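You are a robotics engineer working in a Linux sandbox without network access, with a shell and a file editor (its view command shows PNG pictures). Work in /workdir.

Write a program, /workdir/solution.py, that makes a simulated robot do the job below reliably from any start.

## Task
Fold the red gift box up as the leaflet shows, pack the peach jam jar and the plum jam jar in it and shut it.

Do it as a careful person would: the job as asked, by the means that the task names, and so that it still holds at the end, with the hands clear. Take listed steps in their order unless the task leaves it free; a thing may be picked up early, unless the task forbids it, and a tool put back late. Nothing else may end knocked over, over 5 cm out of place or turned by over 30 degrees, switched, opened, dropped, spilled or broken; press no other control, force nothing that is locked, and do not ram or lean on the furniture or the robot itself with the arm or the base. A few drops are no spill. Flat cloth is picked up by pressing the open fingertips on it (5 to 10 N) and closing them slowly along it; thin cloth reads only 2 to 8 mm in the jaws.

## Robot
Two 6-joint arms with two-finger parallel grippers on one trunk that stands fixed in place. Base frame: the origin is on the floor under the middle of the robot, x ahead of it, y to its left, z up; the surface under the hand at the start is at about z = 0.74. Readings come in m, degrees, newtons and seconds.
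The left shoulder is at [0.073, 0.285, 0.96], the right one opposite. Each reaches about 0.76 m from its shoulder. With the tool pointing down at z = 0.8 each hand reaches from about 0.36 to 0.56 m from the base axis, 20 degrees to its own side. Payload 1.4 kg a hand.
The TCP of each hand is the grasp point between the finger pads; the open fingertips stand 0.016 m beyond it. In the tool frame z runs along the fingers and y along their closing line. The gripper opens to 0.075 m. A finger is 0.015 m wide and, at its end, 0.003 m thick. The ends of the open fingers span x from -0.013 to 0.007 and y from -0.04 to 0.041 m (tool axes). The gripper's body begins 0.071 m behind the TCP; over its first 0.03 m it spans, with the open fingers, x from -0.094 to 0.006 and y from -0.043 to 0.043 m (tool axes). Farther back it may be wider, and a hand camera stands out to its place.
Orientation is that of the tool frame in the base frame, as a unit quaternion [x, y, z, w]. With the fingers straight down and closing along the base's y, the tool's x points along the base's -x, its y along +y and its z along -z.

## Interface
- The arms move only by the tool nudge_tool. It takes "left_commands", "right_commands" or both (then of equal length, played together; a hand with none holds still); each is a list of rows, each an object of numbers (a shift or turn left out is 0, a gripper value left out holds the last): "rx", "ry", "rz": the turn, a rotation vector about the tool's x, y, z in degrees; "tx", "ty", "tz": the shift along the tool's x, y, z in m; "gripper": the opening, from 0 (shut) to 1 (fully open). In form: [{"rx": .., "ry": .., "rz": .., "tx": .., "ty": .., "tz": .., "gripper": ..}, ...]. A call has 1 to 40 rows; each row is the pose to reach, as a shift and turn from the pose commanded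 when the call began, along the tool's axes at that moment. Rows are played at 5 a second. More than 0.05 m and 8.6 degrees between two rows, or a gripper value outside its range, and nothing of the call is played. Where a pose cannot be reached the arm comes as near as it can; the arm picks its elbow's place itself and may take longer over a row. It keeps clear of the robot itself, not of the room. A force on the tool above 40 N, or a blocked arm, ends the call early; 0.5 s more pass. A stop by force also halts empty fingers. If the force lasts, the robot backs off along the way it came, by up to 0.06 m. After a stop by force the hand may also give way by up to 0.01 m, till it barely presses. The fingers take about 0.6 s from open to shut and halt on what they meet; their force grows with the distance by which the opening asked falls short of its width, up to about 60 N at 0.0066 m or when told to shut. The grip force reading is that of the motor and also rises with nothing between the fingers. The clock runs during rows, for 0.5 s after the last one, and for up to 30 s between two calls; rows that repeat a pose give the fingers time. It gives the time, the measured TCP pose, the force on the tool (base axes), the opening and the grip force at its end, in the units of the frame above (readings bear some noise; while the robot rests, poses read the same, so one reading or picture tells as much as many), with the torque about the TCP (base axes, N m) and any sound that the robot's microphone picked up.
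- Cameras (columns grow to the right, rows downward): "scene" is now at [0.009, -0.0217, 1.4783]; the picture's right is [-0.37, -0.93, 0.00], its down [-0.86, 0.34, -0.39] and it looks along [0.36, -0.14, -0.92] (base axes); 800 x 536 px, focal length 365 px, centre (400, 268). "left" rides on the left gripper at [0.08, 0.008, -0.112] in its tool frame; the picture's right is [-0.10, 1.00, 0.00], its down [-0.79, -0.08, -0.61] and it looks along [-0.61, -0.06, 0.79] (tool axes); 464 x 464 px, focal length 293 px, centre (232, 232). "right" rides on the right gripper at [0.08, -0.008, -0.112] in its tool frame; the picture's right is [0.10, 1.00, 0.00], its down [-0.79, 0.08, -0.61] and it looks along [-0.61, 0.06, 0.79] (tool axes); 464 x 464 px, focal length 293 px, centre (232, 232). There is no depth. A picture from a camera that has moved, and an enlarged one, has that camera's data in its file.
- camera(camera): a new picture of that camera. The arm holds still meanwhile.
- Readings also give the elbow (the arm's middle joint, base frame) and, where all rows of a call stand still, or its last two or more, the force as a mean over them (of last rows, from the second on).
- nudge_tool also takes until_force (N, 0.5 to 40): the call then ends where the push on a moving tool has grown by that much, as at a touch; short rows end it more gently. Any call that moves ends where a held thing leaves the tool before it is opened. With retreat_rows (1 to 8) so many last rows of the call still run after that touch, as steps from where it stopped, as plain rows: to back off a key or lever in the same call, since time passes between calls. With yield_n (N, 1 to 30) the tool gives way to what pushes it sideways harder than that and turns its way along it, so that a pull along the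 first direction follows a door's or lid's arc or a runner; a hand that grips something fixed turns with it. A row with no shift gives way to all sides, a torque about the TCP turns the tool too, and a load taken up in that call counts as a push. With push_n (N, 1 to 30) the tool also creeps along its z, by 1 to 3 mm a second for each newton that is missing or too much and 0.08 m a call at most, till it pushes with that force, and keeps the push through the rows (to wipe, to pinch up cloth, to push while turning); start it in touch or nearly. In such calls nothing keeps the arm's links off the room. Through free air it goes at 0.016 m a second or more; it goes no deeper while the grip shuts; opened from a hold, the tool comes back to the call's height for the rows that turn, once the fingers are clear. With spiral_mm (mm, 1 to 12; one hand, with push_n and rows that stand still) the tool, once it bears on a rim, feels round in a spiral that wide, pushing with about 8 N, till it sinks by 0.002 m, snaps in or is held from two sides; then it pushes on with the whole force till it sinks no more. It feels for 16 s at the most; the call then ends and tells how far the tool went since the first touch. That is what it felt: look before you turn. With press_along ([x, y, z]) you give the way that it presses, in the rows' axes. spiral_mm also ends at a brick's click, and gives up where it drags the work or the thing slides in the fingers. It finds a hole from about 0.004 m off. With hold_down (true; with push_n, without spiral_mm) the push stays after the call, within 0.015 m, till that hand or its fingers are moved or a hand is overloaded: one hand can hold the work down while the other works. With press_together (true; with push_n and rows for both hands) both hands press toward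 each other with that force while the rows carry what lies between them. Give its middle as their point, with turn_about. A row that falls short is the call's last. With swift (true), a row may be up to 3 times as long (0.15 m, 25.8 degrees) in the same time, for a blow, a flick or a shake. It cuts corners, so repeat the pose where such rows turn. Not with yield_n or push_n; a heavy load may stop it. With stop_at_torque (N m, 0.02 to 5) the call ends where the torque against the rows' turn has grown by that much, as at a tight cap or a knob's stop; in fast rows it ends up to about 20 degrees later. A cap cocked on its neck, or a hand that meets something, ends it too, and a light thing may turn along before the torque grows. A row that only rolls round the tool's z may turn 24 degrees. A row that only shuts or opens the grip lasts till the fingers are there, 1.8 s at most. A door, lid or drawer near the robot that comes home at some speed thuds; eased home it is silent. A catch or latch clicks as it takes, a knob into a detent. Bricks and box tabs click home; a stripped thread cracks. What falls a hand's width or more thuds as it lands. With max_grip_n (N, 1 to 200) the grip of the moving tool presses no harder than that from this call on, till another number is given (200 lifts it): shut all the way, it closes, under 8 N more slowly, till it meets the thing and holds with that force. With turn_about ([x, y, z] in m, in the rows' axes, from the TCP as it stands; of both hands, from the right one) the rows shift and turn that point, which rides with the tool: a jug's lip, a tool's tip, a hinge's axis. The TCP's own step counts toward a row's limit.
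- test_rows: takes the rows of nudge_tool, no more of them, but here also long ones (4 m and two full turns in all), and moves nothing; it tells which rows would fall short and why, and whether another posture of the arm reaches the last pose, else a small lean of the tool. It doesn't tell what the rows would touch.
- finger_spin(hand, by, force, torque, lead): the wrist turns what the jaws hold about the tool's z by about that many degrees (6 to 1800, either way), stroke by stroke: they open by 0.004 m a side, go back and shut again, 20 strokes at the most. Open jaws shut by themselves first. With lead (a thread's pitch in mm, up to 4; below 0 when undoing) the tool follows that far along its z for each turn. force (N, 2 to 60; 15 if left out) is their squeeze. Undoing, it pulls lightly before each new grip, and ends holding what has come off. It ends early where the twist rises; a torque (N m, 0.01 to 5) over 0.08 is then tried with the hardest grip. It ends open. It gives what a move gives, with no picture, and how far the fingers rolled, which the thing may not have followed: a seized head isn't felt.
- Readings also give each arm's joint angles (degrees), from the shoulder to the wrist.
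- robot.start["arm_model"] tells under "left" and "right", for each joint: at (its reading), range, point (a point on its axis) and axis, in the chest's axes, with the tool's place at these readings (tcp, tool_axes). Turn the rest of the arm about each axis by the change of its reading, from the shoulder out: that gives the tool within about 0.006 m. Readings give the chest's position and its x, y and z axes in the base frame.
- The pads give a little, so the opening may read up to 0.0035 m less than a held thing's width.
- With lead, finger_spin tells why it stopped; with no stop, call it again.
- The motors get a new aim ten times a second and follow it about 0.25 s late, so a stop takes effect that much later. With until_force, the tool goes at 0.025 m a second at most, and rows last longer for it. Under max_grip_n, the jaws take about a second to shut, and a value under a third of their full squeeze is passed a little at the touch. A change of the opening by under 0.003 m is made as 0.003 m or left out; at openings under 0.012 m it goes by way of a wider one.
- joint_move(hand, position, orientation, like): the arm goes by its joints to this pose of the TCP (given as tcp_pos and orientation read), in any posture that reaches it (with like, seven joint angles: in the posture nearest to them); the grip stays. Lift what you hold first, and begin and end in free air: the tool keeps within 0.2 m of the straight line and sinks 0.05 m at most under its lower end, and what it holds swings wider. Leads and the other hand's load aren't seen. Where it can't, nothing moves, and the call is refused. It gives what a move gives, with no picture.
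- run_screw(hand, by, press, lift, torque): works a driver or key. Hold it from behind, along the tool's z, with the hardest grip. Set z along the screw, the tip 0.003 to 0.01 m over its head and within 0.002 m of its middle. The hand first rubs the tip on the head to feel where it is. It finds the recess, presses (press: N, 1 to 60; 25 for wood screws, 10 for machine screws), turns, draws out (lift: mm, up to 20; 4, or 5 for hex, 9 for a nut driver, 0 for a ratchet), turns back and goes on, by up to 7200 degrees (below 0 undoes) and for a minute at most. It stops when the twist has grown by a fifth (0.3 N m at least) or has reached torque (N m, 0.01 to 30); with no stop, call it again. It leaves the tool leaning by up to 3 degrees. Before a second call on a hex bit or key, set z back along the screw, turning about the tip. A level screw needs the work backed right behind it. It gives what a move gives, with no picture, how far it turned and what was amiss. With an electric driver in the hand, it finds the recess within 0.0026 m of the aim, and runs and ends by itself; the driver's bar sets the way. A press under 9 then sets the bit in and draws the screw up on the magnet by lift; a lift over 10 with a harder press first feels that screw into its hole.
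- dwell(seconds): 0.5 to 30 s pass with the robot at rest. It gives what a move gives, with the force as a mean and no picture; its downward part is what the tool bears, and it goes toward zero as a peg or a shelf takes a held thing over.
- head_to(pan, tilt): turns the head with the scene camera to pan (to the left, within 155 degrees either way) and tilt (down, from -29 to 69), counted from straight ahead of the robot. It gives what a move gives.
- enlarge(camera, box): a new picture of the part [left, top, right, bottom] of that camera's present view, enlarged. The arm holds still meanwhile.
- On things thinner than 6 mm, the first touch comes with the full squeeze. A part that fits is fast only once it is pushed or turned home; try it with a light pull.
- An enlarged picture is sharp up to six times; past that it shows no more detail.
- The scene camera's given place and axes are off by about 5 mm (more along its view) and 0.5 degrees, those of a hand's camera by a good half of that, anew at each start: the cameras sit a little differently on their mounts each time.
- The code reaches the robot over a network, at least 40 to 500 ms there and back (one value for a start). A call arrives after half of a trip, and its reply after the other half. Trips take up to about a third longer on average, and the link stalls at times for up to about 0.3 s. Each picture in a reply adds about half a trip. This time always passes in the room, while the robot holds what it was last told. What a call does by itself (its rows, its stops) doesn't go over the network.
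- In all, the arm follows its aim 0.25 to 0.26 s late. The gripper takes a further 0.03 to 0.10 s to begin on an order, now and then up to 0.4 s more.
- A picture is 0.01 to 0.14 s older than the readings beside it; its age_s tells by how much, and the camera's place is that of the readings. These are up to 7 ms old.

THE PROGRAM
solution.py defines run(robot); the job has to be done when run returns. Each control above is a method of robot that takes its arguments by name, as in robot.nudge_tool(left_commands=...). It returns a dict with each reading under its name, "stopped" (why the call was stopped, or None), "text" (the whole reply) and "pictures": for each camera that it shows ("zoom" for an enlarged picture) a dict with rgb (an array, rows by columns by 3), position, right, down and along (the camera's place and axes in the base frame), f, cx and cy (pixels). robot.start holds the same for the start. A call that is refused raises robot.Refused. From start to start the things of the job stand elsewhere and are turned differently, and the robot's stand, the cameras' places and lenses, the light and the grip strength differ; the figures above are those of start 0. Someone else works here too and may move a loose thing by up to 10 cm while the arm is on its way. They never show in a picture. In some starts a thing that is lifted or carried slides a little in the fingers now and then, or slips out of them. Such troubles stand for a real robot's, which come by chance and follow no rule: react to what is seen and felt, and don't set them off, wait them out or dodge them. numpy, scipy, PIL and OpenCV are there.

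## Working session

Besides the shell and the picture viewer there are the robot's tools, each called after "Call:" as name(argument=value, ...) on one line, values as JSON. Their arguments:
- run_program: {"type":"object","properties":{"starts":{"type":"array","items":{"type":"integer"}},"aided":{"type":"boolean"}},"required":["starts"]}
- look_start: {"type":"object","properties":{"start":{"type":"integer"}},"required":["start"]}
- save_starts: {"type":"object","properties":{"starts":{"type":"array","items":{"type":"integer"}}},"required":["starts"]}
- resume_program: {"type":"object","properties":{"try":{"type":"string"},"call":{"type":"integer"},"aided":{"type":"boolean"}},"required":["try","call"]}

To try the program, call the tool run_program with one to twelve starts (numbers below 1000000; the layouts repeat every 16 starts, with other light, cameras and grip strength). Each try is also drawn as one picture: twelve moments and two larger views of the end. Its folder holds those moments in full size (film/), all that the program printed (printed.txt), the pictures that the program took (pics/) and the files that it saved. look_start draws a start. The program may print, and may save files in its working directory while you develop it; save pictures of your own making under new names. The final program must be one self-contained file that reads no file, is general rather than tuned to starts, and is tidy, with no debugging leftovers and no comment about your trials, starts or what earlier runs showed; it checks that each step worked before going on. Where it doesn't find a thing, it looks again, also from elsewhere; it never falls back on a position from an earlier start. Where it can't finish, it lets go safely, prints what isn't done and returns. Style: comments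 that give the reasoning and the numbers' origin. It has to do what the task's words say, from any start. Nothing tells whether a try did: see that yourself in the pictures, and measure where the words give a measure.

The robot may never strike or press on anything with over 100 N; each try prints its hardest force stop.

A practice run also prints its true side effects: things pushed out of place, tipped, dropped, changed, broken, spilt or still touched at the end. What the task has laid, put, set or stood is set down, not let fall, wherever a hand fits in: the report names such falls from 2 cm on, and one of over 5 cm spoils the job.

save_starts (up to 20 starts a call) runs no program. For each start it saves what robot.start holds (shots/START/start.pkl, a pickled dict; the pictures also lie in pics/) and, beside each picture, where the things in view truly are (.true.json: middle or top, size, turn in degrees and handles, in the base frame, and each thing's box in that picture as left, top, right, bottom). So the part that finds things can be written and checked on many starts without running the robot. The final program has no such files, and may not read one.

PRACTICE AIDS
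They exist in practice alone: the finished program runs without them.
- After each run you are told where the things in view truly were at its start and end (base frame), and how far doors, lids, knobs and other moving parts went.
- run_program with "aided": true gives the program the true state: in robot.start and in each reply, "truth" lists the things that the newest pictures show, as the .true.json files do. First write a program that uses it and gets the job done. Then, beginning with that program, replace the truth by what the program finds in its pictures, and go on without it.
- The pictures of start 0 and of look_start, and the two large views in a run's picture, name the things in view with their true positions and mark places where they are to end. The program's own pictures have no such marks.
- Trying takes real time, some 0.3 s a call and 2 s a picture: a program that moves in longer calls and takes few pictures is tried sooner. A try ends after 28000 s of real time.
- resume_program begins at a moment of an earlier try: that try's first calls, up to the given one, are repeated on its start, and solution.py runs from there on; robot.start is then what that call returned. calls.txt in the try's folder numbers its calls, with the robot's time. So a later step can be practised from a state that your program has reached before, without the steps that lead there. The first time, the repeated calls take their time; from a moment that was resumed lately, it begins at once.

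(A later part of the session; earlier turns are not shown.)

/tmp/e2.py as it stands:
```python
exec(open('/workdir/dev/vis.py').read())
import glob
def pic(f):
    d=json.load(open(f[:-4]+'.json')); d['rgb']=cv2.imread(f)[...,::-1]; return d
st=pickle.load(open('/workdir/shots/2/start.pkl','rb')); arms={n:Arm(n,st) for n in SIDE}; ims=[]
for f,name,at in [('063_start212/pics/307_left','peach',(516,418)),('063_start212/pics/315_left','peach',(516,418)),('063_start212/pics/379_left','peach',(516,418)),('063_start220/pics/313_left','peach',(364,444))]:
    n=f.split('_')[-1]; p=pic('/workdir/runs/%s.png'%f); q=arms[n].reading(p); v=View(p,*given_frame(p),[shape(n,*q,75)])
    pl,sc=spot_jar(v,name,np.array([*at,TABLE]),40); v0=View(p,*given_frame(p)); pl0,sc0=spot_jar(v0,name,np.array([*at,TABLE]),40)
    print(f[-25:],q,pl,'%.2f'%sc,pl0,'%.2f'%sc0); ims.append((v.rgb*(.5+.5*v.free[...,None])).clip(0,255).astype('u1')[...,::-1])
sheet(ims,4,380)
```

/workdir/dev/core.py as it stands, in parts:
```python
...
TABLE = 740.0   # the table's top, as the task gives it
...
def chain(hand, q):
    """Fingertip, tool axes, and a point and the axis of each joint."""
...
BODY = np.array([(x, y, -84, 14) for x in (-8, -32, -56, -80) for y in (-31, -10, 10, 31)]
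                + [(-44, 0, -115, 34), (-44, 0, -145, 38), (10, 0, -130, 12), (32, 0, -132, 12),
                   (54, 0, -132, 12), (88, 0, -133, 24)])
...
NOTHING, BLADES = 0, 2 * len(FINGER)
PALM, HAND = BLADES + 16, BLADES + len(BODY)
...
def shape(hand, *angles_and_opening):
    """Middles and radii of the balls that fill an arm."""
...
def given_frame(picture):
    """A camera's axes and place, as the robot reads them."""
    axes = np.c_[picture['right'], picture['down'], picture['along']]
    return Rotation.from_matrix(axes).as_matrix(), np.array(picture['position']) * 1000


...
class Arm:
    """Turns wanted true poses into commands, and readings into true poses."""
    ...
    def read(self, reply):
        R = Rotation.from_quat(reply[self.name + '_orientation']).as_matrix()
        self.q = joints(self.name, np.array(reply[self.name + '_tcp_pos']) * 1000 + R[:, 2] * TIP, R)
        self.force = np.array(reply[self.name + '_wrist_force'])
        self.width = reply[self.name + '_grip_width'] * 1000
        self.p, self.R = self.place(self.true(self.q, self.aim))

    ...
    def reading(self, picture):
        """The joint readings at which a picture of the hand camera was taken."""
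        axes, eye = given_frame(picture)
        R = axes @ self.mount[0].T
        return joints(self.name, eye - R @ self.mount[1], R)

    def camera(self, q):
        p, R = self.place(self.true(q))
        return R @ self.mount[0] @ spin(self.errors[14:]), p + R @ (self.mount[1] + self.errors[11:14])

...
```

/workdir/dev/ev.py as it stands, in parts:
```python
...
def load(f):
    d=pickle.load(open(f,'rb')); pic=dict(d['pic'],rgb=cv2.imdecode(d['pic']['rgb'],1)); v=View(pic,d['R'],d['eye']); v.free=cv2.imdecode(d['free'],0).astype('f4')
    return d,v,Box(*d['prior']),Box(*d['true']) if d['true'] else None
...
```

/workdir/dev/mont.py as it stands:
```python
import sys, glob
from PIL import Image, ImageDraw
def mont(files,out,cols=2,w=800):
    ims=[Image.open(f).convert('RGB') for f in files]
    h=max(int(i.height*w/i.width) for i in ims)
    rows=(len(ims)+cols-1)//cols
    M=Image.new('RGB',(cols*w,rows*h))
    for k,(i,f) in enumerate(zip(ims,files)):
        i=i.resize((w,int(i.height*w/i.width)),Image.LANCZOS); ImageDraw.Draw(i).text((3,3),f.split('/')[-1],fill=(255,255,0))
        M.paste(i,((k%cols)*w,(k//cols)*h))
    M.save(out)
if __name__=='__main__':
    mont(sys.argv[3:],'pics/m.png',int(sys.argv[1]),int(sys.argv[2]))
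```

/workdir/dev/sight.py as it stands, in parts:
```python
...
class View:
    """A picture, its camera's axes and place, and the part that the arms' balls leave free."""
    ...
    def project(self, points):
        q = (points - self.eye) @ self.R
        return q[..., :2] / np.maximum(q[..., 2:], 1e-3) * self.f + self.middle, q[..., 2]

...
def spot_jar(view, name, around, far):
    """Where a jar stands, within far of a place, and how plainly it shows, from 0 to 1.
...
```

```bash
cd /workdir; export OMP_NUM_THREADS=1; python3 /tmp/e2.py; cat runs/063_start212/printed.txt; cat runs/063_start220/printed.txt; cat runs/063_start209/printed.txt
```

```text
63_start212/pics/307_left [-17.8  31.6 102.1  21.7  81.5 -13.7] [516. 418. 740.] 0.63 [516. 418. 740.] 0.63
63_start212/pics/315_left [-17.6  31.3 102.4  21.4  81.5 -13.6] [515. 418. 740.] 0.64 [515. 418. 740.] 0.64
63_start212/pics/379_left [-18.   31.2 102.1  21.5  81.1 -14. ] [516. 418. 740.] 0.63 [516. 418. 740.] 0.63
63_start220/pics/313_left [-30.   12.2 131.4  15.5  76.7 -30.9] [364. 445. 740.] 0.66 [364. 445. 740.] 0.66
calibrate
shift jar plum right
begin folding
slide
calibrate
turn front ear left
turn front ear left
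turn front ear right
turn front ear right
raise back ear left
raise back ear right
raise walls
pack jar peach left
    broken off: the peach jar has been moved
pack jar peach left
    broken off: the peach jar has been moved
pack jar peach left
    broken off: the peach jar has been moved
pack jar peach left
    broken off: the peach jar has been moved
pack jar peach left
    broken off: the peach jar has been moved
pack jar peach left
    broken off: the peach jar has been moved
pack jar peach left
    broken off: the peach jar has been moved
pack jar peach left
    broken off: the peach jar has been moved
pack jar peach left
    broken off: the peach jar has been moved
pack jar peach left
pack jar plum right
shut lid
Done: the box is folded, holds both jars and is shut.
calibrate
shift jar peach left
shift jar plum right
begin folding
slide
calibrate
turn front ear left
turn front ear left
turn front ear right
turn front ear right
raise back ear left
raise back ear right
raise walls
pack jar peach left
    broken off: the peach jar has been moved
pack jar peach left
pack jar plum right
shut lid
Done: the box is folded, holds both jars and is shut.
calibrate
shift jar peach left
begin folding
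begin folding
slide
calibrate
turn front ear left
turn front ear left
turn front ear right
turn front ear right
raise back ear left
raise back ear right
raise walls
    broken off: stopped in row 9 (left hand): the force on the tool passed its limit at 40 N (the readings are from after the stop); the commanded pose is now the measured one
slide
raise walls
pack jar plum right
pack jar peach left
shut lid
Done: the box is folded, holds both jars and is shut.
```

View /workdir/pics/m.png

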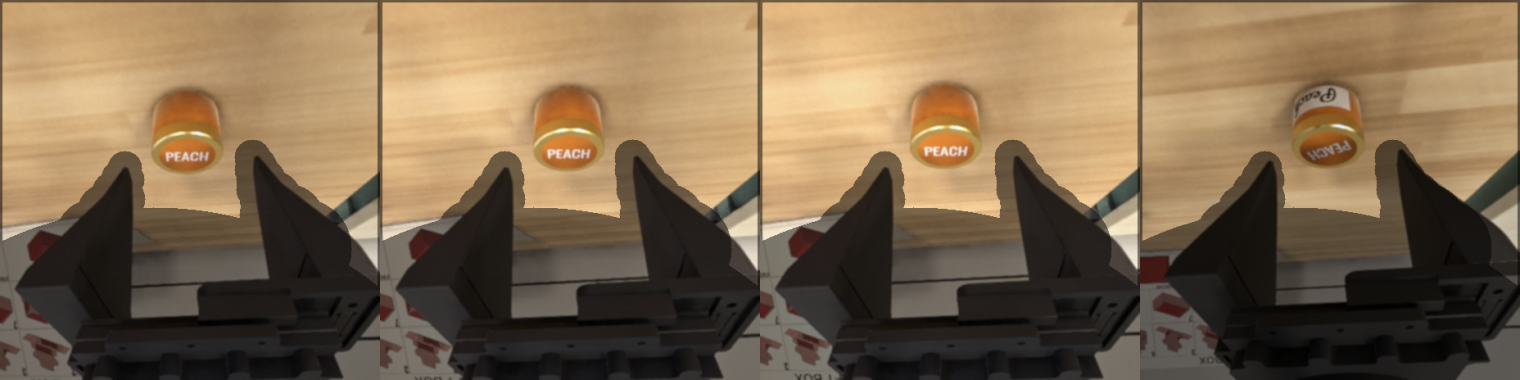

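```bash
cd /workdir; export OMP_NUM_THREADS=1; cat > /tmp/e4.py <<'E'
exec(open('/workdir/dev/vis.py').read())
import glob
def pic(f):
    d=json.load(open(f[:-4]+'.json')); d['rgb']=cv2.imread(f)[...,::-1]; return d
st=pickle.load(open('/workdir/shots/2/start.pkl','rb')); a=Arm('left',st)
p=pic('/workdir/runs/063_start212/pics/307_left.png'); q=a.reading(p); R,eye=given_frame(p)
for sh in ([0,0,0],[-3,0,3],[-4,0,4],[3,0,-3]):
  e=eye+chain('left',q)[1]@np.array(sh,float); v=View(p,R,e,[shape('left',*q,75)]); m,r=shape('left',*q,75); px,z=v.project(m); r=r+9
  size=v.f*r*np.linalg.norm(m-e,axis=1)/z**2
  print(sh,'score',spot_jar(v,'peach',np.array([516,418,TABLE]),40))
  for i in range(BLADES,HAND):
    if z[i]>r[i] and px[i,1]-size[i]<300: print('   ',BODY[i-BLADES],'z/r %.2f top %.0f'%(z[i]/r[i],px[i,1]-size[i]))
E
python3 /tmp/e4.py; grep -n "force on the tool passed" runs/063_start209/calls.txt | head; ls runs/063_start209 runs/063_start209/film; awk '{print}' runs/063_start209/calls.txt | cut -c1-160 | sed -n '240,290p'
```

```text
[0, 0, 0] score (array([516., 418., 740.]), np.float32(0.6348182))
    [ -8 -31 -84  14] z/r 3.93 top 292
    [ -8 -10 -84  14] z/r 3.87 top 292
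    [ -8  10 -84  14] z/r 3.82 top 288
    [ -8  31 -84  14] z/r 3.77 top 279
    [ -44    0 -145   38] z/r 1.32 top 298
    [  32    0 -132   12] z/r 1.25 top 253
[-3, 0, 3] score (array([491., 419., 740.]), np.float32(0.48299047))
    [ -8 -31 -84  14] z/r 3.75 top 292
    [ -8 -10 -84  14] z/r 3.69 top 292
    [ -8  10 -84  14] z/r 3.64 top 288
    [ -8  31 -84  14] z/r 3.59 top 279
    [ -44    0 -145   38] z/r 1.23 top 276
    [  32    0 -132   12] z/r 1.05 top 182
[-4, 0, 4] score (array([519., 418., 740.]), np.float32(0.6617835))
    [ -8 -31 -84  14] z/r 3.68 top 292
    [ -8 -10 -84  14] z/r 3.63 top 292
    [ -8  10 -84  14] z/r 3.58 top 288
    [ -8  31 -84  14] z/r 3.52 top 279
    [ -44    0 -145   38] z/r 1.20 top 266
[3, 0, -3] score (array([514., 417., 740.]), np.float32(0.6129263))
    [ -8 -31 -84  14] z/r 4.11 top 292
    [ -8 -10 -84  14] z/r 4.06 top 291
    [ -8  10 -84  14] z/r 4.00 top 287
    [ -8  31 -84  14] z/r 3.95 top 280
    [  32    0 -132   12] z/r 1.45 top 289
runs/063_start209:
calls.txt
film
film.png
pics
printed.txt
solution.py

runs/063_start209/film:
00_0s.png
01_39s.png
02_86s.png
03_126s.png
04_225s.png
05_301s.png
06_435s.png
07_540s.png
08_633s.png
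09_750s.png
10_842s.png
11_939s.png
240 644.4 s nudge_tool
241 646.2 s nudge_tool
242 647.9 s nudge_tool
243 650.6 s nudge_tool
244 652.8 s nudge_tool
245 655.6 s nudge_tool
246 659.7 s nudge_tool
247 660.1 s enlarge
248 662.3 s nudge_tool
249 665.9 s nudge_tool
250 668.7 s nudge_tool
251 672.0 s nudge_tool
252 675.1 s nudge_tool
253 678.0 s nudge_tool
254 682.5 s nudge_tool
255 683.6 s joint_move
256 684.7 s joint_move
257 685.2 s enlarge
258 690.8 s camera
259 696.6 s nudge_tool
260 697.1 s enlarge
261 699.3 s nudge_tool
262 701.0 s nudge_tool
263 702.5 s nudge_tool
264 705.1 s nudge_tool
265 710.5 s nudge_tool
266 711.0 s enlarge
267 711.9 s camera
268 716.5 s nudge_tool
269 716.9 s enlarge
270 719.7 s nudge_tool
271 721.4 s nudge_tool
272 723.3 s nudge_tool
273 726.6 s nudge_tool
274 729.4 s nudge_tool
275 731.4 s nudge_tool
276 735.4 s nudge_tool
277 738.6 s nudge_tool
278 741.0 s nudge_tool
279 743.5 s nudge_tool
280 745.9 s nudge_tool
281 748.0 s nudge_tool
282 750.2 s nudge_tool
283 751.9 s nudge_tool
284 753.7 s nudge_tool
285 755.2 s nudge_tool
286 756.9 s nudge_tool
287 758.6 s nudge_tool
288 760.4 s nudge_tool
289 763.3 s nudge_tool
290 765.4 s nudge_tool
```

```bash
cd /workdir; sed -n 343,809p dev/steps.py
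```

```text
def turn_front_ear(b, side):
    """Creases a front ear in the air: it is pinched and rolled round its upright hinge.

    The wrist cannot roll it all the way from where it points outward, so this may take two goes.
    """
    s, name = SIDE[side], side + ' front ear'

    def roll(n, most, facing):
        start = b.box
        box = start.folded({'front': 90})   # the upright fingers draw the wall upright
        grip = astride(box, name, 135 * s, -98, facing * s, 0)
        rest = rest_angle(most) if most > 100 else box[name] + rest_angle(most - box[name])
        pinch(b, n, grip, 34)
        angles = [*np.arange(box[name], most, 7), most, most]
        b.go(n, [carried(grip, box, box.folded({name: a}), on=name) for a in angles], deg=8.3)
        show(b, n, 'rolled')
        angles = [*np.arange(most, rest, -7), rest]
        b.go(n, [carried(grip, box, box.folded({name: a}), on=name) for a in angles], deg=8.3)
        unbrace(b, OTHER[n])
        unpinch(b, n, 20)
        b.box = start.folded({name: rest})
        show(b, n, 'rest')

    def work(most, n, hold, R, opening):
        brace(b, OTHER[n], b.box.at(*hold), R, opening, 12)
        b.first(lambda facing: roll(n, most, facing), [(1,), (-1,)])
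        b.park(n, OTHER[n])

    b.first(work, [(most, side, hold, *stance) for most in (170, 90, 60, 50, 40) if most > b.box[name] + 40
                   for hold in ((-60 * s, 90), (-60 * s, 170), (-150 * s, 0)) for stance in stances(OTHER[side])[:3]])
    look(b, name)


def raise_back(b):
    """Cranks the back wall up by its ears, hand over hand, and keeps hold of it.

    The wall cannot be folded over like the front one, since the lid hangs on it, so it would not
    stay up. A hand turns with its ear, up to a pitch of 50 degrees. The wall is left 2 degrees
    short of upright, so that the wings clear the side walls as these are rolled in.
    """

    def stage(n, holder, pitch, limit):
        box, name = b.box, n + ' back ear'
        grip = astride(box.folded({name: 91}), name, 122 * SIDE[n], 96.5, SIDE[n], pitch)
        tipped, start = box['floor'], box['back'] - box['floor']
        most = min(start + limit - max(pitch, 0), 88)
        pinch(b, n, grip, 34, alone=not holder)
        if holder:
            b.go(n, [grip.but(force=-3 * Z)])
            unpinch(b, holder)
            b.park(holder)
        # The push keeps the floor down; while the grip is behind the crease, a harder one would twist it loose.
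        states = {a: box.folded({'floor': max(tipped - a, 0), 'back': max(a, tipped)})
                  for a in np.linspace(start, most, 12)}
        b.go(n, [carried(grip, box, state, -Z * np.interp(a, (20, 60), (4, 6)), 'back') for a, state in states.items()])
        show(b, n, 'cranked %.0f' % most)
        goal = fitted(b, b.box.placed(BOX_X, box.t[1], box.yaw))
        if goal.apart(box) > 10:
            push = unit(goal.t - box.t) * 1.5 - Z * 3
            b.go(n, [carried(grip, box, b.box, push, 'back'), carried(grip, box, goal, push, 'back'),
                     carried(grip, box, goal, -5 * Z, 'back')], step=10)
            show(b, n, 'shifted')

    n, holder = 'right', None
    for _ in range(6):
        try:
            pitches = range(int(max(-16, b.box['back'] - 44)), 40, 4)
            b.first(stage, [(n, holder, pitch, limit) for pitch in pitches for limit in (50, 44) if limit > pitch + 9])
            n, holder = OTHER[n], n
        except Failed as error:
            if b.arms[n].holding or not holder:
                raise
            print('    gripping anew:', error)
            trouble(b, 'stage', error)
            let_go(b, n)
            b.park(n)
        look(b, 'back')
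        if b.box['back'] > 83:
            return holder
    raise Failed('the back wall would not come up')


def roll_side(b, n):
    """Rolls a side wall up and over the ears till its tabs click, and keeps hold of it.

    The other hand holds the box and tips it, so that the fingers get under the flat wall. One
    fingertip then raises the wall and leads the inner wall over the top and down, while the other
    finger keeps the outer wall from springing back. At last the jaws squeeze both together.
    Places across the box are those of the blank: the wall's crease is at 93, its free edge at 234.
    """
    s, m, box = SIDE[n], OTHER[n], b.box
    out, axis = box.U * s, -box.V * s
    hold, latched = b.arms[m].aim, b.clicks + 2

    def work(pitch, steep):
        def at(u, z, lean, opening, force=(0, 0, 0), angles=None):
            """The pose that has the inner finger's tip at this place."""
            late = np.interp(sum(angles), (60, 150), (0, 1)) if angles else 0
            R = turn(axis, -lean) @ leaning(-box.V, -box.V, pitch + (45 - pitch) * late)
            apart = R[:, 1] * np.sign(R[:, 1] @ out) * (opening / 2 + 1.5)
            state = box.folded(dict(zip((n + ' outer', n + ' top', n + ' inner'), angles))) if angles else None
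            return Pose(box.at(u * s, 8 + 26 * late, z) + apart, R, opening, force, state)

        def leading(outer, over, lean, opening=None):
            """The inner fingertip on the inner wall, which is turned by over from the outer one."""
            angles = (outer, min(over, 90), max(over - 90, 0))
            state = box.folded(dict(zip((n + ' outer', n + ' top', n + ' inner'), angles)))
            face = state.axes(n + ' inner')[:, 2]
            reach = np.interp(over, (125, 155), (42, 48))
            tip = state.at((168 + reach) * s, 8, 0, n + ' inner') - face * (1.5 + 3 * abs(face[2]))
            u, _, z = box.R.T @ (tip - box.t) * (s, 1, 1)
            if opening is None:
                opening = max((96.3 - u) / cosd(lean) - 3, 0)
            force = np.interp(over, (10, 25), (1.2, 3))
            return at(u, z, lean, opening, face * force, angles)

        def wedging(outer):
            """The wall's free edge on the back of the shut fingers, 25 mm from their tips."""
            u = 93.3 + 141 * cosd(outer) - 25 * sind(steep) + 4.5 * cosd(steep)
            z = 141 * sind(outer) - 25 * cosd(steep) - 4.5 * sind(steep)
            return at(u, max(z, 7), steep, 0, -out * 1.0 + Z * 0.6, (outer, 0, 0))

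        tipped = box.turned(turn(axis, 5.5), box.at(-93.3 * s, 0))
        b.go(m, [carried(hold, box, tipped, -3 * Z)], deg=2, touch=PALM)
        b.travel(n, at(256, 30, steep, 0))
        b.go(n, [at(252, 7, steep, 0), at(220, 7, steep, 0), wedging(12).but(force=(0, 0, 0))], step=8)
        show(b, n, 'under')
        b.go(m, [carried(hold, box, box.folded({n + ' outer': 12}), -8 * Z)], deg=2, touch=PALM)
        show(b, n, 'level')
        # The soft arm trails its rows; between these parts it catches up.
        for part in ([wedging(a) for a in range(14, 90 - steep, 6)],
                     [leading(a, 8, 30, 0) for a in range(95 - steep, 91, 6)],
                     [leading(90, a, 28, np.interp(a, (10, 50), (0, 70))) for a in range(10, 51, 10)],
                     [leading(90, a, 28, np.interp(a, (80, 100), (70, 56))) for a in range(60, 101, 10)],
                     [leading(90, a, np.interp(a, (100, 150), (28, 0))) for a in range(109, 131, 7)],
                     [leading(90, a, np.interp(a, (100, 150), (28, 0))) for a in range(137, 173, 7)]):
            b.go(n, part, step=10, max_grip_n=60)
            show(b, n, 'roll %s' % [round(part[-1].box[n + k]) for k in (' outer', ' top', ' inner')])
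        clamp = at(88.4, 28, 0, 0, angles=(90, 90, 90))
        b.go(n, [clamp.but(-Z * 3)] * 5, max_grip_n=60, touch=PALM)
        show(b, n, 'clamped')
        for _ in range(5):
            # Two walls and an ear are 9 mm thick. If the tabs jam on the floor short of that, a lower grip frees them.
            if b.arms[n].width < 11:
                seat(clamp)
            loose = max(b.arms[n].width + 4, 14)
            b.go(n, [clamp.but(-Z * 12, loose)] * 3 + [clamp.but(-Z * 8, loose)] * 2, touch=PALM)
            b.go(n, [clamp.but(-Z * 8)] * 5, max_grip_n=60, touch=PALM)
            show(b, n, 'held')
            if b.rehearsing or b.clicks >= latched:
                b.arms[n].holding, b.box = clamp, b.box.folded({n + ' top': 81, n + ' inner': 99})
                return
        raise Failed('the tabs of the %s wall have not clicked' % n)

    def seat(clamp):
        """Presses on the wall's top with the palm, the fingers being loose guides, till both tabs are in."""
        b.go(n, [clamp.but(-Z * 3)] * 4, max_grip_n=6, touch=PALM)
        for z, f, lever in ((6, 5, 20), (12, 6, 20), (14, 12, 70), (15, 18, 80), (16, 24, 80), (17, 26, 80)):
            b.go(n, [clamp.but(-Z * z, force=(box.V * 0.25 - Z) * f, lever=-clamp.R[:, 2] * lever)] * 3, touch=PALM)
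            show(b, n, 'press %d' % f)
            if f > 20 and b.clicks >= latched:
                break

    b.first(work, [(pitch, steep) for pitch in (26, 30, 22, 35) for steep in (40, 32)])


def raise_walls(b):
    """Raises the back wall and rolls in the side walls, which lock the ears and so hold the box together."""
    if len(b.box.flat_sides()) == 1:
        n = OTHER[b.box.flat_sides()[0]]
        grip = astride(b.box, n + ' outer', 120 * SIDE[n], 30, SIDE[n], 45).but(-b.box.U * SIDE[n] * 3)
        pinch(b, n, grip, 26, 80, 60, alone=True)
    else:
        holder = raise_back(b)
        n = OTHER[holder]
        roll_side(b, n)
        unpinch(b, holder)
        b.park(holder)
        look(b, 'back')
        checkpoint(b, 'side1')
    roll_side(b, OTHER[n])
    for n in SIDE:
        unpinch(b, n, 26, 60, 35)
    b.park()
    look(b, 'left outer', 'right outer')


# ---------------------------------------------------------------- packing and shutting

def pack_jar(b, name, n):
    """Sets a jar into this hand's half of the box. The hand leans back from the standing lid.

    The jars' middles are 62 mm apart, which leaves 8 mm between them. A jar stays just above the
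    table till it is beside the box, and passes 14 mm over the wall.
    """
    s = SIDE[n]
    u = s * np.clip(62 + s * min(b.packed.values(), default=-31 * s), 31, 50)

    def carry(pitch, heading):
        box, camera = b.box, turn(Z, heading * s) @ -X
        grip = take_jar(b, n, name, leaning(camera, camera, pitch), 15)
        confirm(b)
        down = Pose(box.at(u, 0, CARD + 15), leaning(-box.V, -box.V, pitch))
        beside = down.but(box.U * s * 150 - box.V * 30 + Z * 10)
        b.go(n, [grip.but(Z * 13), beside], step=20, deg=5)
        b.go(n, [beside.but(Z * 72), down.but(Z * 82), down.but(Z * 82)], step=18)
        show(b, n, 'above')
        confirm(b)
        leave_jar(b, n, down, 63, Z * 70 - box.V * 15)
        b.park(n)

    try:
        b.first(carry, [(pitch, heading) for pitch in (26, 32, 38) for heading in (0, -30, 30, -60)])
    except Unfit:
        if not b.parked():
            raise
        shift_jar(b, name, n)
    look(b)


def on_face(box, name, u, v, R, opening, finger, force=0.0):
    """The pose that has one fingertip, the one toward finger, on a panel's outer face."""
    face = box.axes(name)[:, 2]
    tip = box.at(u, v, 0, name) - face * (5.5 * abs(R[:, 0] @ face) + 1.5 * abs(R[:, 1] @ face))
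    return Pose(tip - R[:, 1] * np.sign(R[:, 1] @ finger) * (opening / 2 + 1.5), R, opening, face * force, box)


def fork(box, name, u, v, R, margin, force):
    """One fingertip pushes a flap of the lid; the other one stays a margin behind the lid."""
    inward = box.axes('lid')[:, 2]
    shut = on_face(box, name, u, v, R, 0, inward)
    opening = max(((shut.p - box.at(0, 180, 0, 'lid')) @ inward + margin) / abs(R[:, 1] @ inward), 0)
    pose = on_face(box, name, u, v, R, opening, inward, force)
    return pose.but(force=pose.force - inward * min(pose.force @ inward, 0) * (margin < 3), box=box)


def from_side(box, n, steep, facing):
    """Tool axes for a hand that lies in the lid's plane and points inward and toward its hinge."""
    out, up, inward = (box.axes('lid') * (SIDE[n], 1, 1)).T
    ahead, closing = -out * cosd(steep) - up * sind(steep), inward * facing * SIDE[n]
    return np.c_[cross(closing, ahead), closing, ahead]


def fold_wings(b, postures):
    """Leads wings round their creases and clamps them flat on the lid.

    A single hand needs the other one to hold the lid; two hands steady each other. Where the lid
    is half down, the fingers go nearer to its tuck, to stay above the side walls.
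    """
    box, names = b.box, list(postures)
    inward, start = box.axes('lid')[:, 2], min(box[n + ' wing'] for n in names)
    u, v = (np.interp(box['lid'], (10, 40), place) for place in ((127, 121), (190, 203)))

    def at(n, angle, force=2.6):
        R, state = from_side(box, n, *postures[n]), box.folded({k + ' wing': angle for k in names})
        pose = fork(state, n + ' wing', u * SIDE[n], v, R, np.interp(angle, (105, 135), (16, 0)), force)
        return pose.but(inward * np.interp(angle, (0, 20, 90, 135), (0, 5, 5, 0)), box=state)

    def play(paths, share):
        if len(names) == 1:
            return steadied(b, names[0], paths[names[0]], share, max_grip_n=50)
        b.move(paths, max_grip_n=50)

    for n in names:
        first, off = at(n, start, 0), -box.axes(n + ' wing')[:, 2]
        b.travel(n, first.but(off * 16).back(45))
        b.go(n, [first.but(off * 16), first.but(off * 3)], step=12)
    for part in np.array_split(np.arange(start + 5, 165, 6), 3):
        play({n: [at(n, a) for a in part] for n in names}, 0.8)
        show(b, n, 'wing %.0f' % part[-1])
    flat = box.folded({n + ' wing': 172 for n in names})
    play({n: [Pose(box.at(40 * SIDE[n], v, 5, 'lid'), b.arms[n].aim.R, 0, box=flat)] * 4 for n in names}, 0)
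    for n in names:
        show(b, n, 'wing flat')
        if not b.rehearsing and not 4.5 < b.arms[n].width < 12:   # two thicknesses of card
            raise Failed('the %s wing is not in the jaws' % n)


def lower_lid(b, angle, names):
    """Turns the lid about its hinge with the hands that hold it."""
    box = b.box
    states = [box.folded({'lid': a}) for a in np.linspace(box['lid'], angle, int(abs(angle - box['lid']) / 4) + 2)[1:]]
    b.move({n: [carried(b.arms[n].aim, box, state, b.arms[n].aim.force, 'lid') for state in states] for n in names})


def free_wing(b, n):
    """Draws a hand out sideways; the wing springs into the box."""
    loose, out = b.arms[n].aim.but(opening=20, force=(0, 0, 0)), b.box.U * SIDE[n]
    b.go(n, [loose] * 2 + [loose.but(out * 75, box=b.box.folded({n + ' wing': 92}))], step=12, max_grip_n=200)
    show(b, n, 'wing free')


def tuck_in(b, m, start, pitch, facing):
    """Folds the tuck, leads it in behind the front wall and presses the lid home.

    The other hand holds the lid till the tuck is folded. The tuck then stands on the wings' ends at
    115 degrees; it needs 108 to pass the wall.
    """
    box, n, own = b.box, OTHER[m], b.box.U * SIDE[m]
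    R, u = turn(box.U, 18) @ leaning(own * facing, own, pitch), 42 * SIDE[m]

    def at(angle, force, margin=14):
        """While the tuck slopes toward its crease, the finger keeps well out on it."""
        return fork(box.folded({'tuck': angle}), 'tuck', u, np.interp(angle, (40, 90), (280, 273)), R, margin, force)

    free_wing(b, m)
    b.travel(m, at(start, 0).but(Z * 30))
    for force in (4.8, 6.2, 7.6):   # its crease needs 3.9 N at the finger's 46 mm
        b.go(m, [at(start, 0).but(Z * 4)], step=10)
        steadied(b, m, [at(start, force / 2)] + [at(a, force) for a in range(start + 6, 42, 7)], 1)
        show(b, m, 'tuck 41')
        if b.arms[m].lag[2] > -7:
            break
        steadied(b, m, [at(start, 0).but(Z * 20)], 1)
    else:
        raise Failed('the tuck would not bend')
    steadied(b, m, [at(a, 4.6) for a in range(48, 119, 7)] + [at(118, 6)] * 2, 1)
    show(b, m, 'tuck stop')
    if np.linalg.norm(b.arms[m].lag) > 18:
        raise Failed('the finger has lost the tuck')
    steadied(b, m, [at(116, 6, 7), at(116, 5, 4)] + [at(116, 0, 2).but(force=R[:, 2] * 2)] * 2, 0.5)
    show(b, m, 'forked')
    b.go(n, [b.arms[n].aim.but(force=(0, 0, 0))])
    free_wing(b, n)
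    lower_lid(b, 70, [m])
    show(b, m, 'tuck in')
    b.go(m, [on_face(b.box.folded({'lid': a, 'tuck': 90 + (90 - a) * 0.7}), 'lid', u, 200, R, 66, box.V, f)
             for a, f in ((70, 3), (72, 3), (75, 4), (78, 4), (82, 4), (86, 5), (90, 6), (90, 10), *[(90, 12)] * 12)])
    show(b, m, 'pressed')
    unbrace(b, m)
    show(b, m, 'left')
    b.park()


def shut_lid(b):
    """Folds the wings in, lowers the lid till they are between the side walls, and tucks it in."""
    postures = [(steep, facing) for steep in (30, 40, 20, 50) for facing in (-1, 1)]
    # The hand that holds the lid last turns its fingers' straight edge to the tuck. The slanting one would bar it.
    holding = [(30, -1), (25, -1), (20, -1), (35, -1), (14, -1)]
    # A half open lid is seen edge on, so after a first attempt the tuck may have any angle, even outward.
    start = 0 if b.box['lid'] < 15 else -21
    b.box = b.box.folded({'tuck': start})

    def hold(m, *posture):
        grip = Pose(b.box.at(66 * SIDE[m], 205, CARD / 2, 'lid'), from_side(b.box, m, *posture))
        pinch(b, m, grip, 36, 70, alone=True)
        b.first(first_wing, [(m, posture) for posture in holding])

    def first_wing(m, posture):
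        fold_wings(b, {OTHER[m]: posture})
        unpinch(b, m, 32, 85)
        b.first(last_wings, [(m, {m: posture}) for posture in postures])

    def last_wings(m, hands):
        fold_wings(b, hands)
        lower_lid(b, 47, SIDE)
        show(b, 'right', 'lowered')
        b.first(tuck_in, [(b, m, start, pitch, facing) for pitch in (15, 25, 0) for facing in (1, -1)])

    flat = [m for m in SIDE if b.box[m + ' wing'] < 25]
    if flat:
        b.first(hold, [(m, steep, facing) for steep in (45, 35) for facing in (-1, 1) for m in flat])
    else:
        b.first(last_wings, [(m, {m: one, OTHER[m]: other}) for other in holding for one in postures for m in SIDE])
    look(b, 'lid', 'tuck', 'left wing', 'right wing')


# ---------------------------------------------------------------- the whole job

WORK_X, BOX_X = 385, 403   # the floor's middle, where both hands reach all panels: flat, and with its walls up
JARS = ('peach', 'plum')


def let_go(b, n):
    """Frees a hand from whatever it touches. A jar is first put back where it was taken."""
    arm = b.arms[n]
    grip, arm.holding = arm.holding, None
    if grip and arm.width > 40:
        b.go(n, [arm.aim.but(force=(0, 0, 0)), grip.but(Z * max(arm.p[2] - grip.p[2], 14))], touch=HAND)
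        leave_jar(b, n, grip, 75, Z * 60)
    elif np.linalg.norm(arm.p - PARK[n].p) > 40:
        loose = Pose(arm.p, arm.R, min(arm.width + 40, 75))
        b.first(lambda away: b.go(n, [loose] * 3 + [away], step=12, touch=HAND, max_grip_n=200),
                [(loose.back(80),), (loose.back(45).but(Z * 35),), (loose.but(Z * 70),), (loose.back(40),)])


def retreat(b):
    """Brings both hands clear of the work after a step has gone wrong."""
    for n in sorted(SIDE, key=lambda n: b.arms[n].holding is not None):
        for move in (let_go, Bot.park):
            try:
                move(b, n)
            except (Unfit, Failed, b.robot.Refused) as error:
                print('    the %s hand could not be led away: %s' % (n, error))
                trouble(b, 'retreat', error)
    b.home()


def take_stock(b):
    """Finds the jars that are not in the box yet."""
    find_jars(b, [name for name in JARS if name not in b.packed])
    for name, place in b.jars.items():
        u, v, _ = b.box.R.T @ (place - b.box.t)
        if abs(u) < 65 and abs(v) < 35 and not b.box.flat_sides():
            b.packed[name] = u
    b.jars = {name: place for name, place in b.jars.items() if name not in b.packed}


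def next_step(b):
    """The first thing that is still to be done, and its arguments, judged from what has been seen."""
    box, shots = b.box, min(len(arm.shots) for arm in b.arms.values())
    flat = box.flat_sides()
    middle = sum(b.jars.values()) / 2 if len(b.jars) == 2 else 0   # of two jars, each hand takes one
    hands = {name: hands_along(place - middle)[0] for name, place in b.jars.items()}
    if not b.jars and box['lid'] > 85:   # a lid whose tuck isn't in springs back to under 70 degrees
        return None
    if shots < 6:
        return calibrate, POSTURES, 20
    for name, place in b.jars.items():
        if flat and (abs(place[1]) < 420 or place[0] < 320):
            return shift_jar, name, hands[name]
    if box['front'] < 75:
        return begin_folding,
    front_ears = [side for side in flat if box[side + ' front ear'] < 82]
    # With the leaflet near, the front wall is so close to the robot that each ear is turned away first.
    yaw = -90 + 45 * SIDE[front_ears[0]] if front_ears and b.room < 640 else -90
    x = WORK_X if box['back'] < 20 else BOX_X
    if not lies_at(b, x, yaw) and box['floor'] < 10 and box['lid'] < 20:
        return slide, x, yaw
    if not b.tries[calibrate, POSTURES[1::2], 4]:   # once more, now that the blank lies where the fine work is done
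        return calibrate, POSTURES[1::2], 4
    if front_ears:
        return turn_front_ear, front_ears[0]
    for side in flat:
        if box[side + ' back ear'] < 83 - 5 * b.tries[raise_back_ear, side]:
            return raise_back_ear, side
    if flat:
        return raise_walls,
    for name in b.jars:
        return pack_jar, name, hands[name]
    return shut_lid,


def work(b):
    """Looks, does the next step, and looks again, till the box is shut."""
    while True:
        take_stock(b)
        step = next_step(b)
        checkpoint(b, step)
        if step is None:
            return
        title = ' '.join([*step[0].__name__.split('_'), *(word for word in step[1:] if isinstance(word, str))])
        b.tries[step] += 1
        if b.tries[step] > 12:
            raise Failed('"%s" keeps failing' % title)
        print(title)
        # The balls are a little larger than the hand; where nothing fits, that allowance is given up.
        b.margin = -min(2 * b.unfit, 6)
        try:
            step[0](b, *step[1:])
            b.unfit = 0
        except (Unfit, Failed, Moved, b.robot.Refused) as error:
            print('    broken off:', error)
            trouble(b, step[0].__name__, error)
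            b.unfit += isinstance(error, Unfit)
            retreat(b)
            look(b, *loose_panels(b.box))
```

```bash
cd /workdir; ls runs/063_start209/pics/*.png | sed 's/.*\///' | tr '\n' ' ' | fold -w 200 | tail -6; sed -n '215,258p' runs/063_start209/calls.txt | tr '\n' ';'
```

```text
030_left.png 034_zoom.png 036_right.png 039_right.png 041_right.png 044_right.png 046_right.png 049_right.png 051_right.png 054_right.png 056_zoom.png 058_scene.png 060_left.png 070_scene.png 072_zoom
.png 078_zoom.png 079_scene.png 081_zoom.png 106_zoom.png 107_scene.png 109_zoom.png 116_zoom.png 117_scene.png 119_left.png 121_left.png 124_left.png 126_left.png 128_zoom.png 131_right.png 133_right
.png 135_right.png 138_right.png 140_zoom.png 141_scene.png 143_zoom.png 156_zoom.png 157_scene.png 159_zoom.png 172_zoom.png 173_scene.png 175_zoom.png 187_zoom.png 188_scene.png 190_zoom.png 202_zoo
m.png 203_scene.png 205_zoom.png 223_zoom.png 224_scene.png 226_zoom.png 243_zoom.png 245_scene.png 247_zoom.png 252_zoom.png 261_zoom.png 285_zoom.png 296_zoom.png 297_scene.png 299_zoom.png 305_zoom
.png 306_scene.png 308_zoom.png 335_zoom.png 336_scene.png 338_right.png 341_zoom.png 344_zoom.png 348_zoom.png 349_scene.png 351_left.png 354_zoom.png 357_zoom.png 361_zoom.png 362_scene.png 364_zoom
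.png 397_zoom.png 398_scene.png 215 585.0 s nudge_tool;216 585.4 s enlarge;217 589.7 s nudge_tool;218 591.4 s nudge_tool;219 593.3 s nudge_tool;220 594.4 s nudge_tool;221 596.7 s nudge_tool;222 601.0 s nudge_tool;223 604.5 s nudge_tool;224 604.9 s enlarge;225 607.4 s nudge_tool;226 610.8 s nudge_tool;227 613.5 s nudge_tool;228 615.4 s nudge_tool;229 618.7 s nudge_tool;230 622.5 s nudge_tool;231 625.4 s nudge_tool;232 628.0 s nudge_tool;233 629.7 s nudge_tool;234 632.7 s nudge_tool;235 635.1 s nudge_tool;236 637.2 s nudge_tool;237 638.9 s nudge_tool;238 640.7 s nudge_tool;239 642.6 s nudge_tool;240 644.4 s nudge_tool;241 646.2 s nudge_tool;242 647.9 s nudge_tool;243 650.6 s nudge_tool;244 652.8 s nudge_tool;245 655.6 s nudge_tool;246 659.7 s nudge_tool;247 660.1 s enlarge;248 662.3 s nudge_tool;249 665.9 s nudge_tool;250 668.7 s nudge_tool;251 672.0 s nudge_tool;252 675.1 s nudge_tool;253 678.0 s nudge_tool;254 682.5 s nudge_tool;255 683.6 s joint_move;256 684.7 s joint_move;257 685.2 s enlarge;258 690.8 s camera;
```

```bash
cd /workdir; P=runs/063_start209/pics; python3 dev/mont.py 3 520 $P/243_zoom.png $P/252_zoom.png $P/261_zoom.png $P/285_zoom.png $P/296_zoom.png runs/063_start209/film/08_633s.png; grep -n enlarge runs/063_start209/calls.txt | tr '\n' ';'
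```

```text
5:5 5.9 s enlarge;27:27 49.7 s enlarge;45:45 91.5 s enlarge;57:57 115.8 s enlarge;61:61 131.1 s enlarge;64:64 138.3 s enlarge;84:84 205.9 s enlarge;87:87 212.7 s enlarge;93:93 232.5 s enlarge;104:104 258.4 s enlarge;114:114 284.8 s enlarge;117:117 291.4 s enlarge;128:128 323.9 s enlarge;131:131 332.0 s enlarge;142:142 369.0 s enlarge;145:145 375.3 s enlarge;156:156 408.4 s enlarge;159:159 416.1 s enlarge;170:170 452.8 s enlarge;173:173 460.5 s enlarge;189:189 511.5 s enlarge;192:192 518.3 s enlarge;208:208 568.7 s enlarge;211:211 575.0 s enlarge;216:216 585.4 s enlarge;224:224 604.9 s enlarge;247:247 660.1 s enlarge;257:257 685.2 s enlarge;260:260 697.1 s enlarge;266:266 711.0 s enlarge;269:269 716.9 s enlarge;295:295 780.7 s enlarge;301:301 790.9 s enlarge;304:304 800.2 s enlarge;308:308 811.5 s enlarge;314:314 821.4 s enlarge;317:317 830.3 s enlarge;321:321 841.5 s enlarge;324:324 848.6 s enlarge;355:355 935.9 s enlarge;
```

View /workdir/pics/m.png

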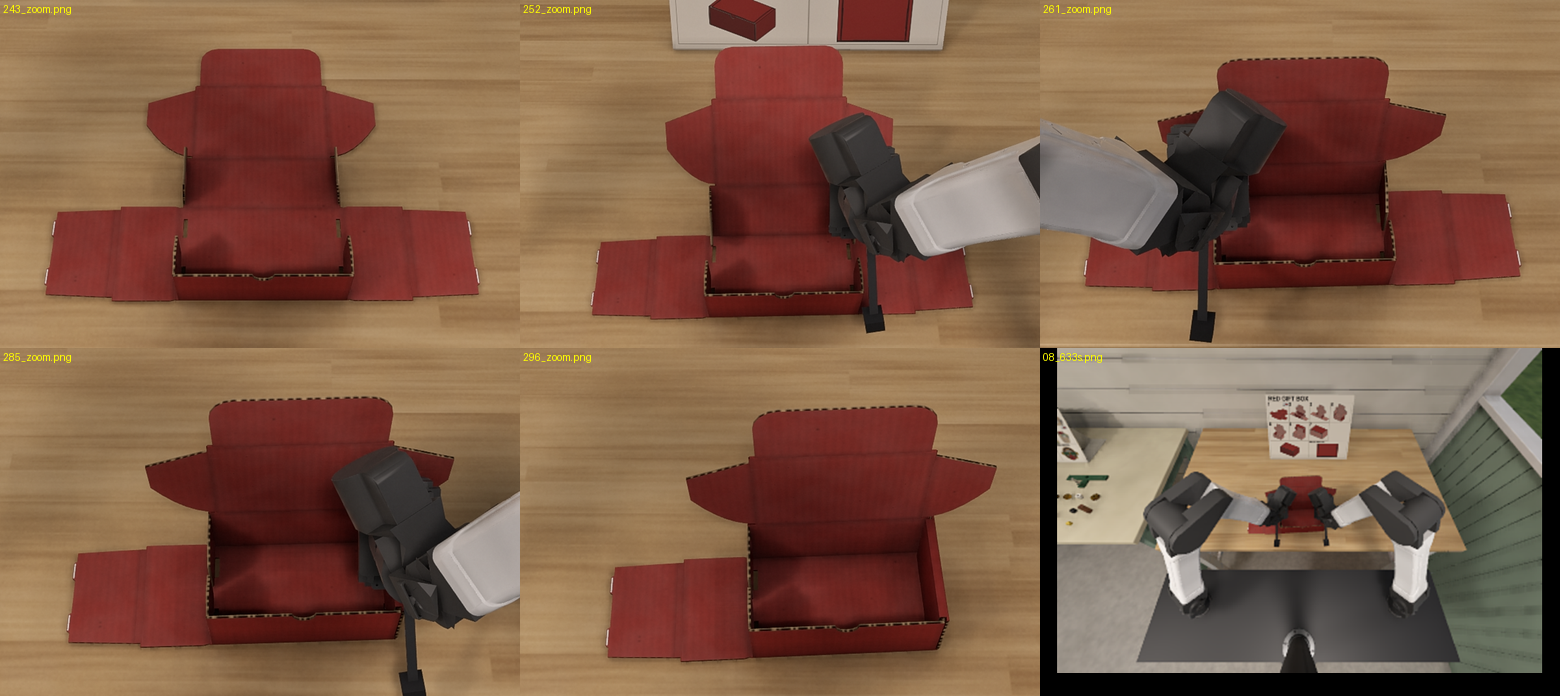

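```bash
cd /workdir; cat > solution.py <<'E'
def run(robot):
    print(robot.start['text'])
    robot.camera(camera='left')
    robot.camera(camera='right')
    robot.camera(camera='scene')
    robot.enlarge(camera='scene', box=[230, 190, 520, 400])
E
```

```text
(no output)
```

Call:
resume_program(try="063_start209", call=250)

```text
start 209: the program ran to its end; ended at 671 s after 4 calls; force stops 1, the hardest at 40 N; side effects: jam box right side is still touched; jam box right inner is still touched; picture: runs/064_start209/film.png
truly, at the start (base frame, m): red gift box middle [0.523, -0.17, 0.741], turned 17.0 degrees; peach jam jar middle [0.41, 0.271, 0.761], turned -102.0 degrees; red gift box inside top [0.522, -0.166, 0.743], turned 17.0 degrees; plum jam jar middle [0.542, -0.447, 0.761], turned -83.0 degrees; red gift box left inner wall middle [0.33, -0.229, 0.741], turned to 0.0 degrees (shut 90.0, open 0.0); red gift box left wall top middle [0.365, -0.218, 0.741], turned to 0.0 degrees (shut 90.0, open 0.0); red gift box left outer wall middle [0.401, -0.207, 0.741], turned to -0.0 degrees (shut 90.0, open 0.0); red gift box left back ear middle [0.387, -0.118, 0.741], turned to 0.0 degrees (shut 90.0, open 0.0); red gift box left front ear middle [0.439, -0.289, 0.741], turned to -0.0 degrees (shut 90.0, open 0.0); red gift box left lid wing middle [0.368, -0.03, 0.741], turned to 0.0 degrees (shut 90.0, open 0.0); red gift box back wall middle [0.496, -0.083, 0.741], turned to -0.0 degrees (shut 90.0, open 0.0); red gift box lid middle [0.471, 0.002, 0.741], turned to -0.0 degrees (shut 90.0, open 0.0); red gift box front wall middle [0.549, -0.256, 0.741], turned to 0.0 degrees (shut 90.0, open 0.0); red gift box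 tuck flap middle [0.446, 0.083, 0.741], turned to -0.0 degrees (shut 90.0, open 0.0)
truly, at the end (base frame, m): red gift box middle [0.4, -0.012, 0.748], turned -88.0 degrees; peach jam jar middle [0.364, 0.447, 0.761], turned -102.0 degrees; red gift box inside top [0.404, -0.012, 0.75], turned -88.0 degrees; red gift box right outer wall middle [0.403, -0.108, 0.776], turned to 89.6 degrees (shut 90.0, open 0.0); red gift box right inner wall middle [0.403, -0.101, 0.777], turned to 89.0 degrees (shut 90.0, open 0.0); red gift box left inner wall middle [0.394, 0.189, 0.763], turned to 0.1 degrees (shut 90.0, open 0.0); red gift box right wall top middle [0.403, -0.107, 0.81], turned to 91.4 degrees (shut 90.0, open 0.0); red gift box right front ear middle [0.37, -0.105, 0.775], turned to 89.5 degrees (shut 90.0, open 0.0); red gift box left wall top middle [0.395, 0.152, 0.76], turned to 0.2 degrees (shut 90.0, open 0.0); red gift box back wall middle [0.456, -0.013, 0.783], turned to 90.2 degrees (shut 90.0, open 0.0); red gift box right lid wing middle [0.459, -0.126, 0.864], turned to 0.1 degrees (shut 90.0, open 0.0); red gift box left outer wall middle [0.397, 0.115, 0.758], turned to 0.4 degrees (shut 90.0, open 0.0); red gift box front wall middle [0.342, -0.016, 0.782], turned to 88.1 degrees (shut 90.0, open 0.0); red gift box lid middle [0.456, -0.019, 0.871], turned to 0.0 degrees (shut 90.0, open 0.0); red gift box left front ear middle [0.365, 0.075, 0.788], turned to 88.9 degrees (shut 90.0, open 0.0); red gift box left back ear middle [0.429, 0.077, 0.787], turned to 88.9 degrees (shut 90.0, open 0.0)
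truly, parts that move: red gift box left inner wall turns from 90 (shut) to 0 (open) degrees: 0 at the start, 0 to 0.1 on the way, 0.1 at the end; red gift box left wall top turns from 90 (shut) to 0 (open) degrees: 0 at the start, 0 to 0.2 on the way, 0.2 at the end; red gift box left outer wall turns from 90 (shut) to 0 (open) degrees: -0 at the start, -0 to 4.4 on the way, 0.4 at the end; red gift box left back ear turns from 90 (shut) to 0 (open) degrees: 0 at the start, 0 to 172 on the way, 88.9 at the end; red gift box left front ear turns from 90 (shut) to 0 (open) degrees: -0 at the start, -49.3 to 165.4 on the way, 88.9 at the end; red gift box left lid wing turns from 90 (shut) to 0 (open) degrees: 0 at the start, 0 to 0.4 on the way, 0.3 at the end; red gift box back wall turns from 90 (shut) to 0 (open) degrees: -0 at the start, -0 to 90.3 on the way, 90.2 at the end; red gift box lid turns from 90 (shut) to 0 (open) degrees: -0 at the start, -0 to -0 on the way, 0 at the end
t: 668.7
left_tcp_pos: [0.3901, 0.2269, 0.7573]
left_orientation: [-0.061, 0.914, -0.334, 0.223]
left_wrist_force: [0.4, -0.1, 0.1]
left_wrist_torque: [-0.04, -0.03, -0.07]
left_grip_width: 0.0
left_grip_force: 0.1
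left_joint angles: [-6.9, 32.5, 0.0, 138.0, -19.5, 50.8, 11.3]
left_elbow: [0.221, 0.3191, 1.1831]
right_tcp_pos: [0.4189, -0.0938, 0.7839]
right_orientation: [0.019, 0.911, 0.07, 0.406]
right_wrist_force: [0.6, 0.5, -1.0]
right_wrist_torque: [-0.07, -0.04, 0.0]
right_grip_width: 0.0086
right_grip_force: 52.5
right_joint angles: [34.7, 27.2, 0.0, 135.9, -28.7, 109.3, 28.9]
right_elbow: [0.1759, -0.2202, 1.195]
left joints allow a turn about the tool's z of: [130.0, -110.0]
chest position: [0.0, 0.0, 0.9599]
chest axes: [[1.0, 0.0, 0.0], [0.0, 1.0, 0.0], [0.0, 0.0, 1.0]]
head pan, tilt: [0.1, 59.9]
stops so far: 1, the hardest at 40 N
stopped in row 9 (left hand): the force on the tool passed its limit at 40 N (the readings are from after the stop); the commanded pose is now the measured one
```

```bash
cd /workdir; cp dev/old/final_v1.py solution.py; ls runs/064_start209/pics runs/064_start209/film; P=runs/064_start209/pics; python3 dev/mont.py 3 520 $(ls $P/*left.png | tail -1) $(ls $P/*right.png | tail -1) $(ls $P/*zoom.png | tail -1)
```

```text
runs/064_start209/film:
00_0s.png
01_24s.png
02_58s.png
03_92s.png
04_119s.png
05_157s.png
06_225s.png
07_284s.png
08_362s.png
09_460s.png
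10_601s.png
11_671s.png

runs/064_start209/pics:
297_left.json
297_left.png
298_right.json
298_right.png
299_scene.json
299_scene.png
300_zoom.json
300_zoom.png
```

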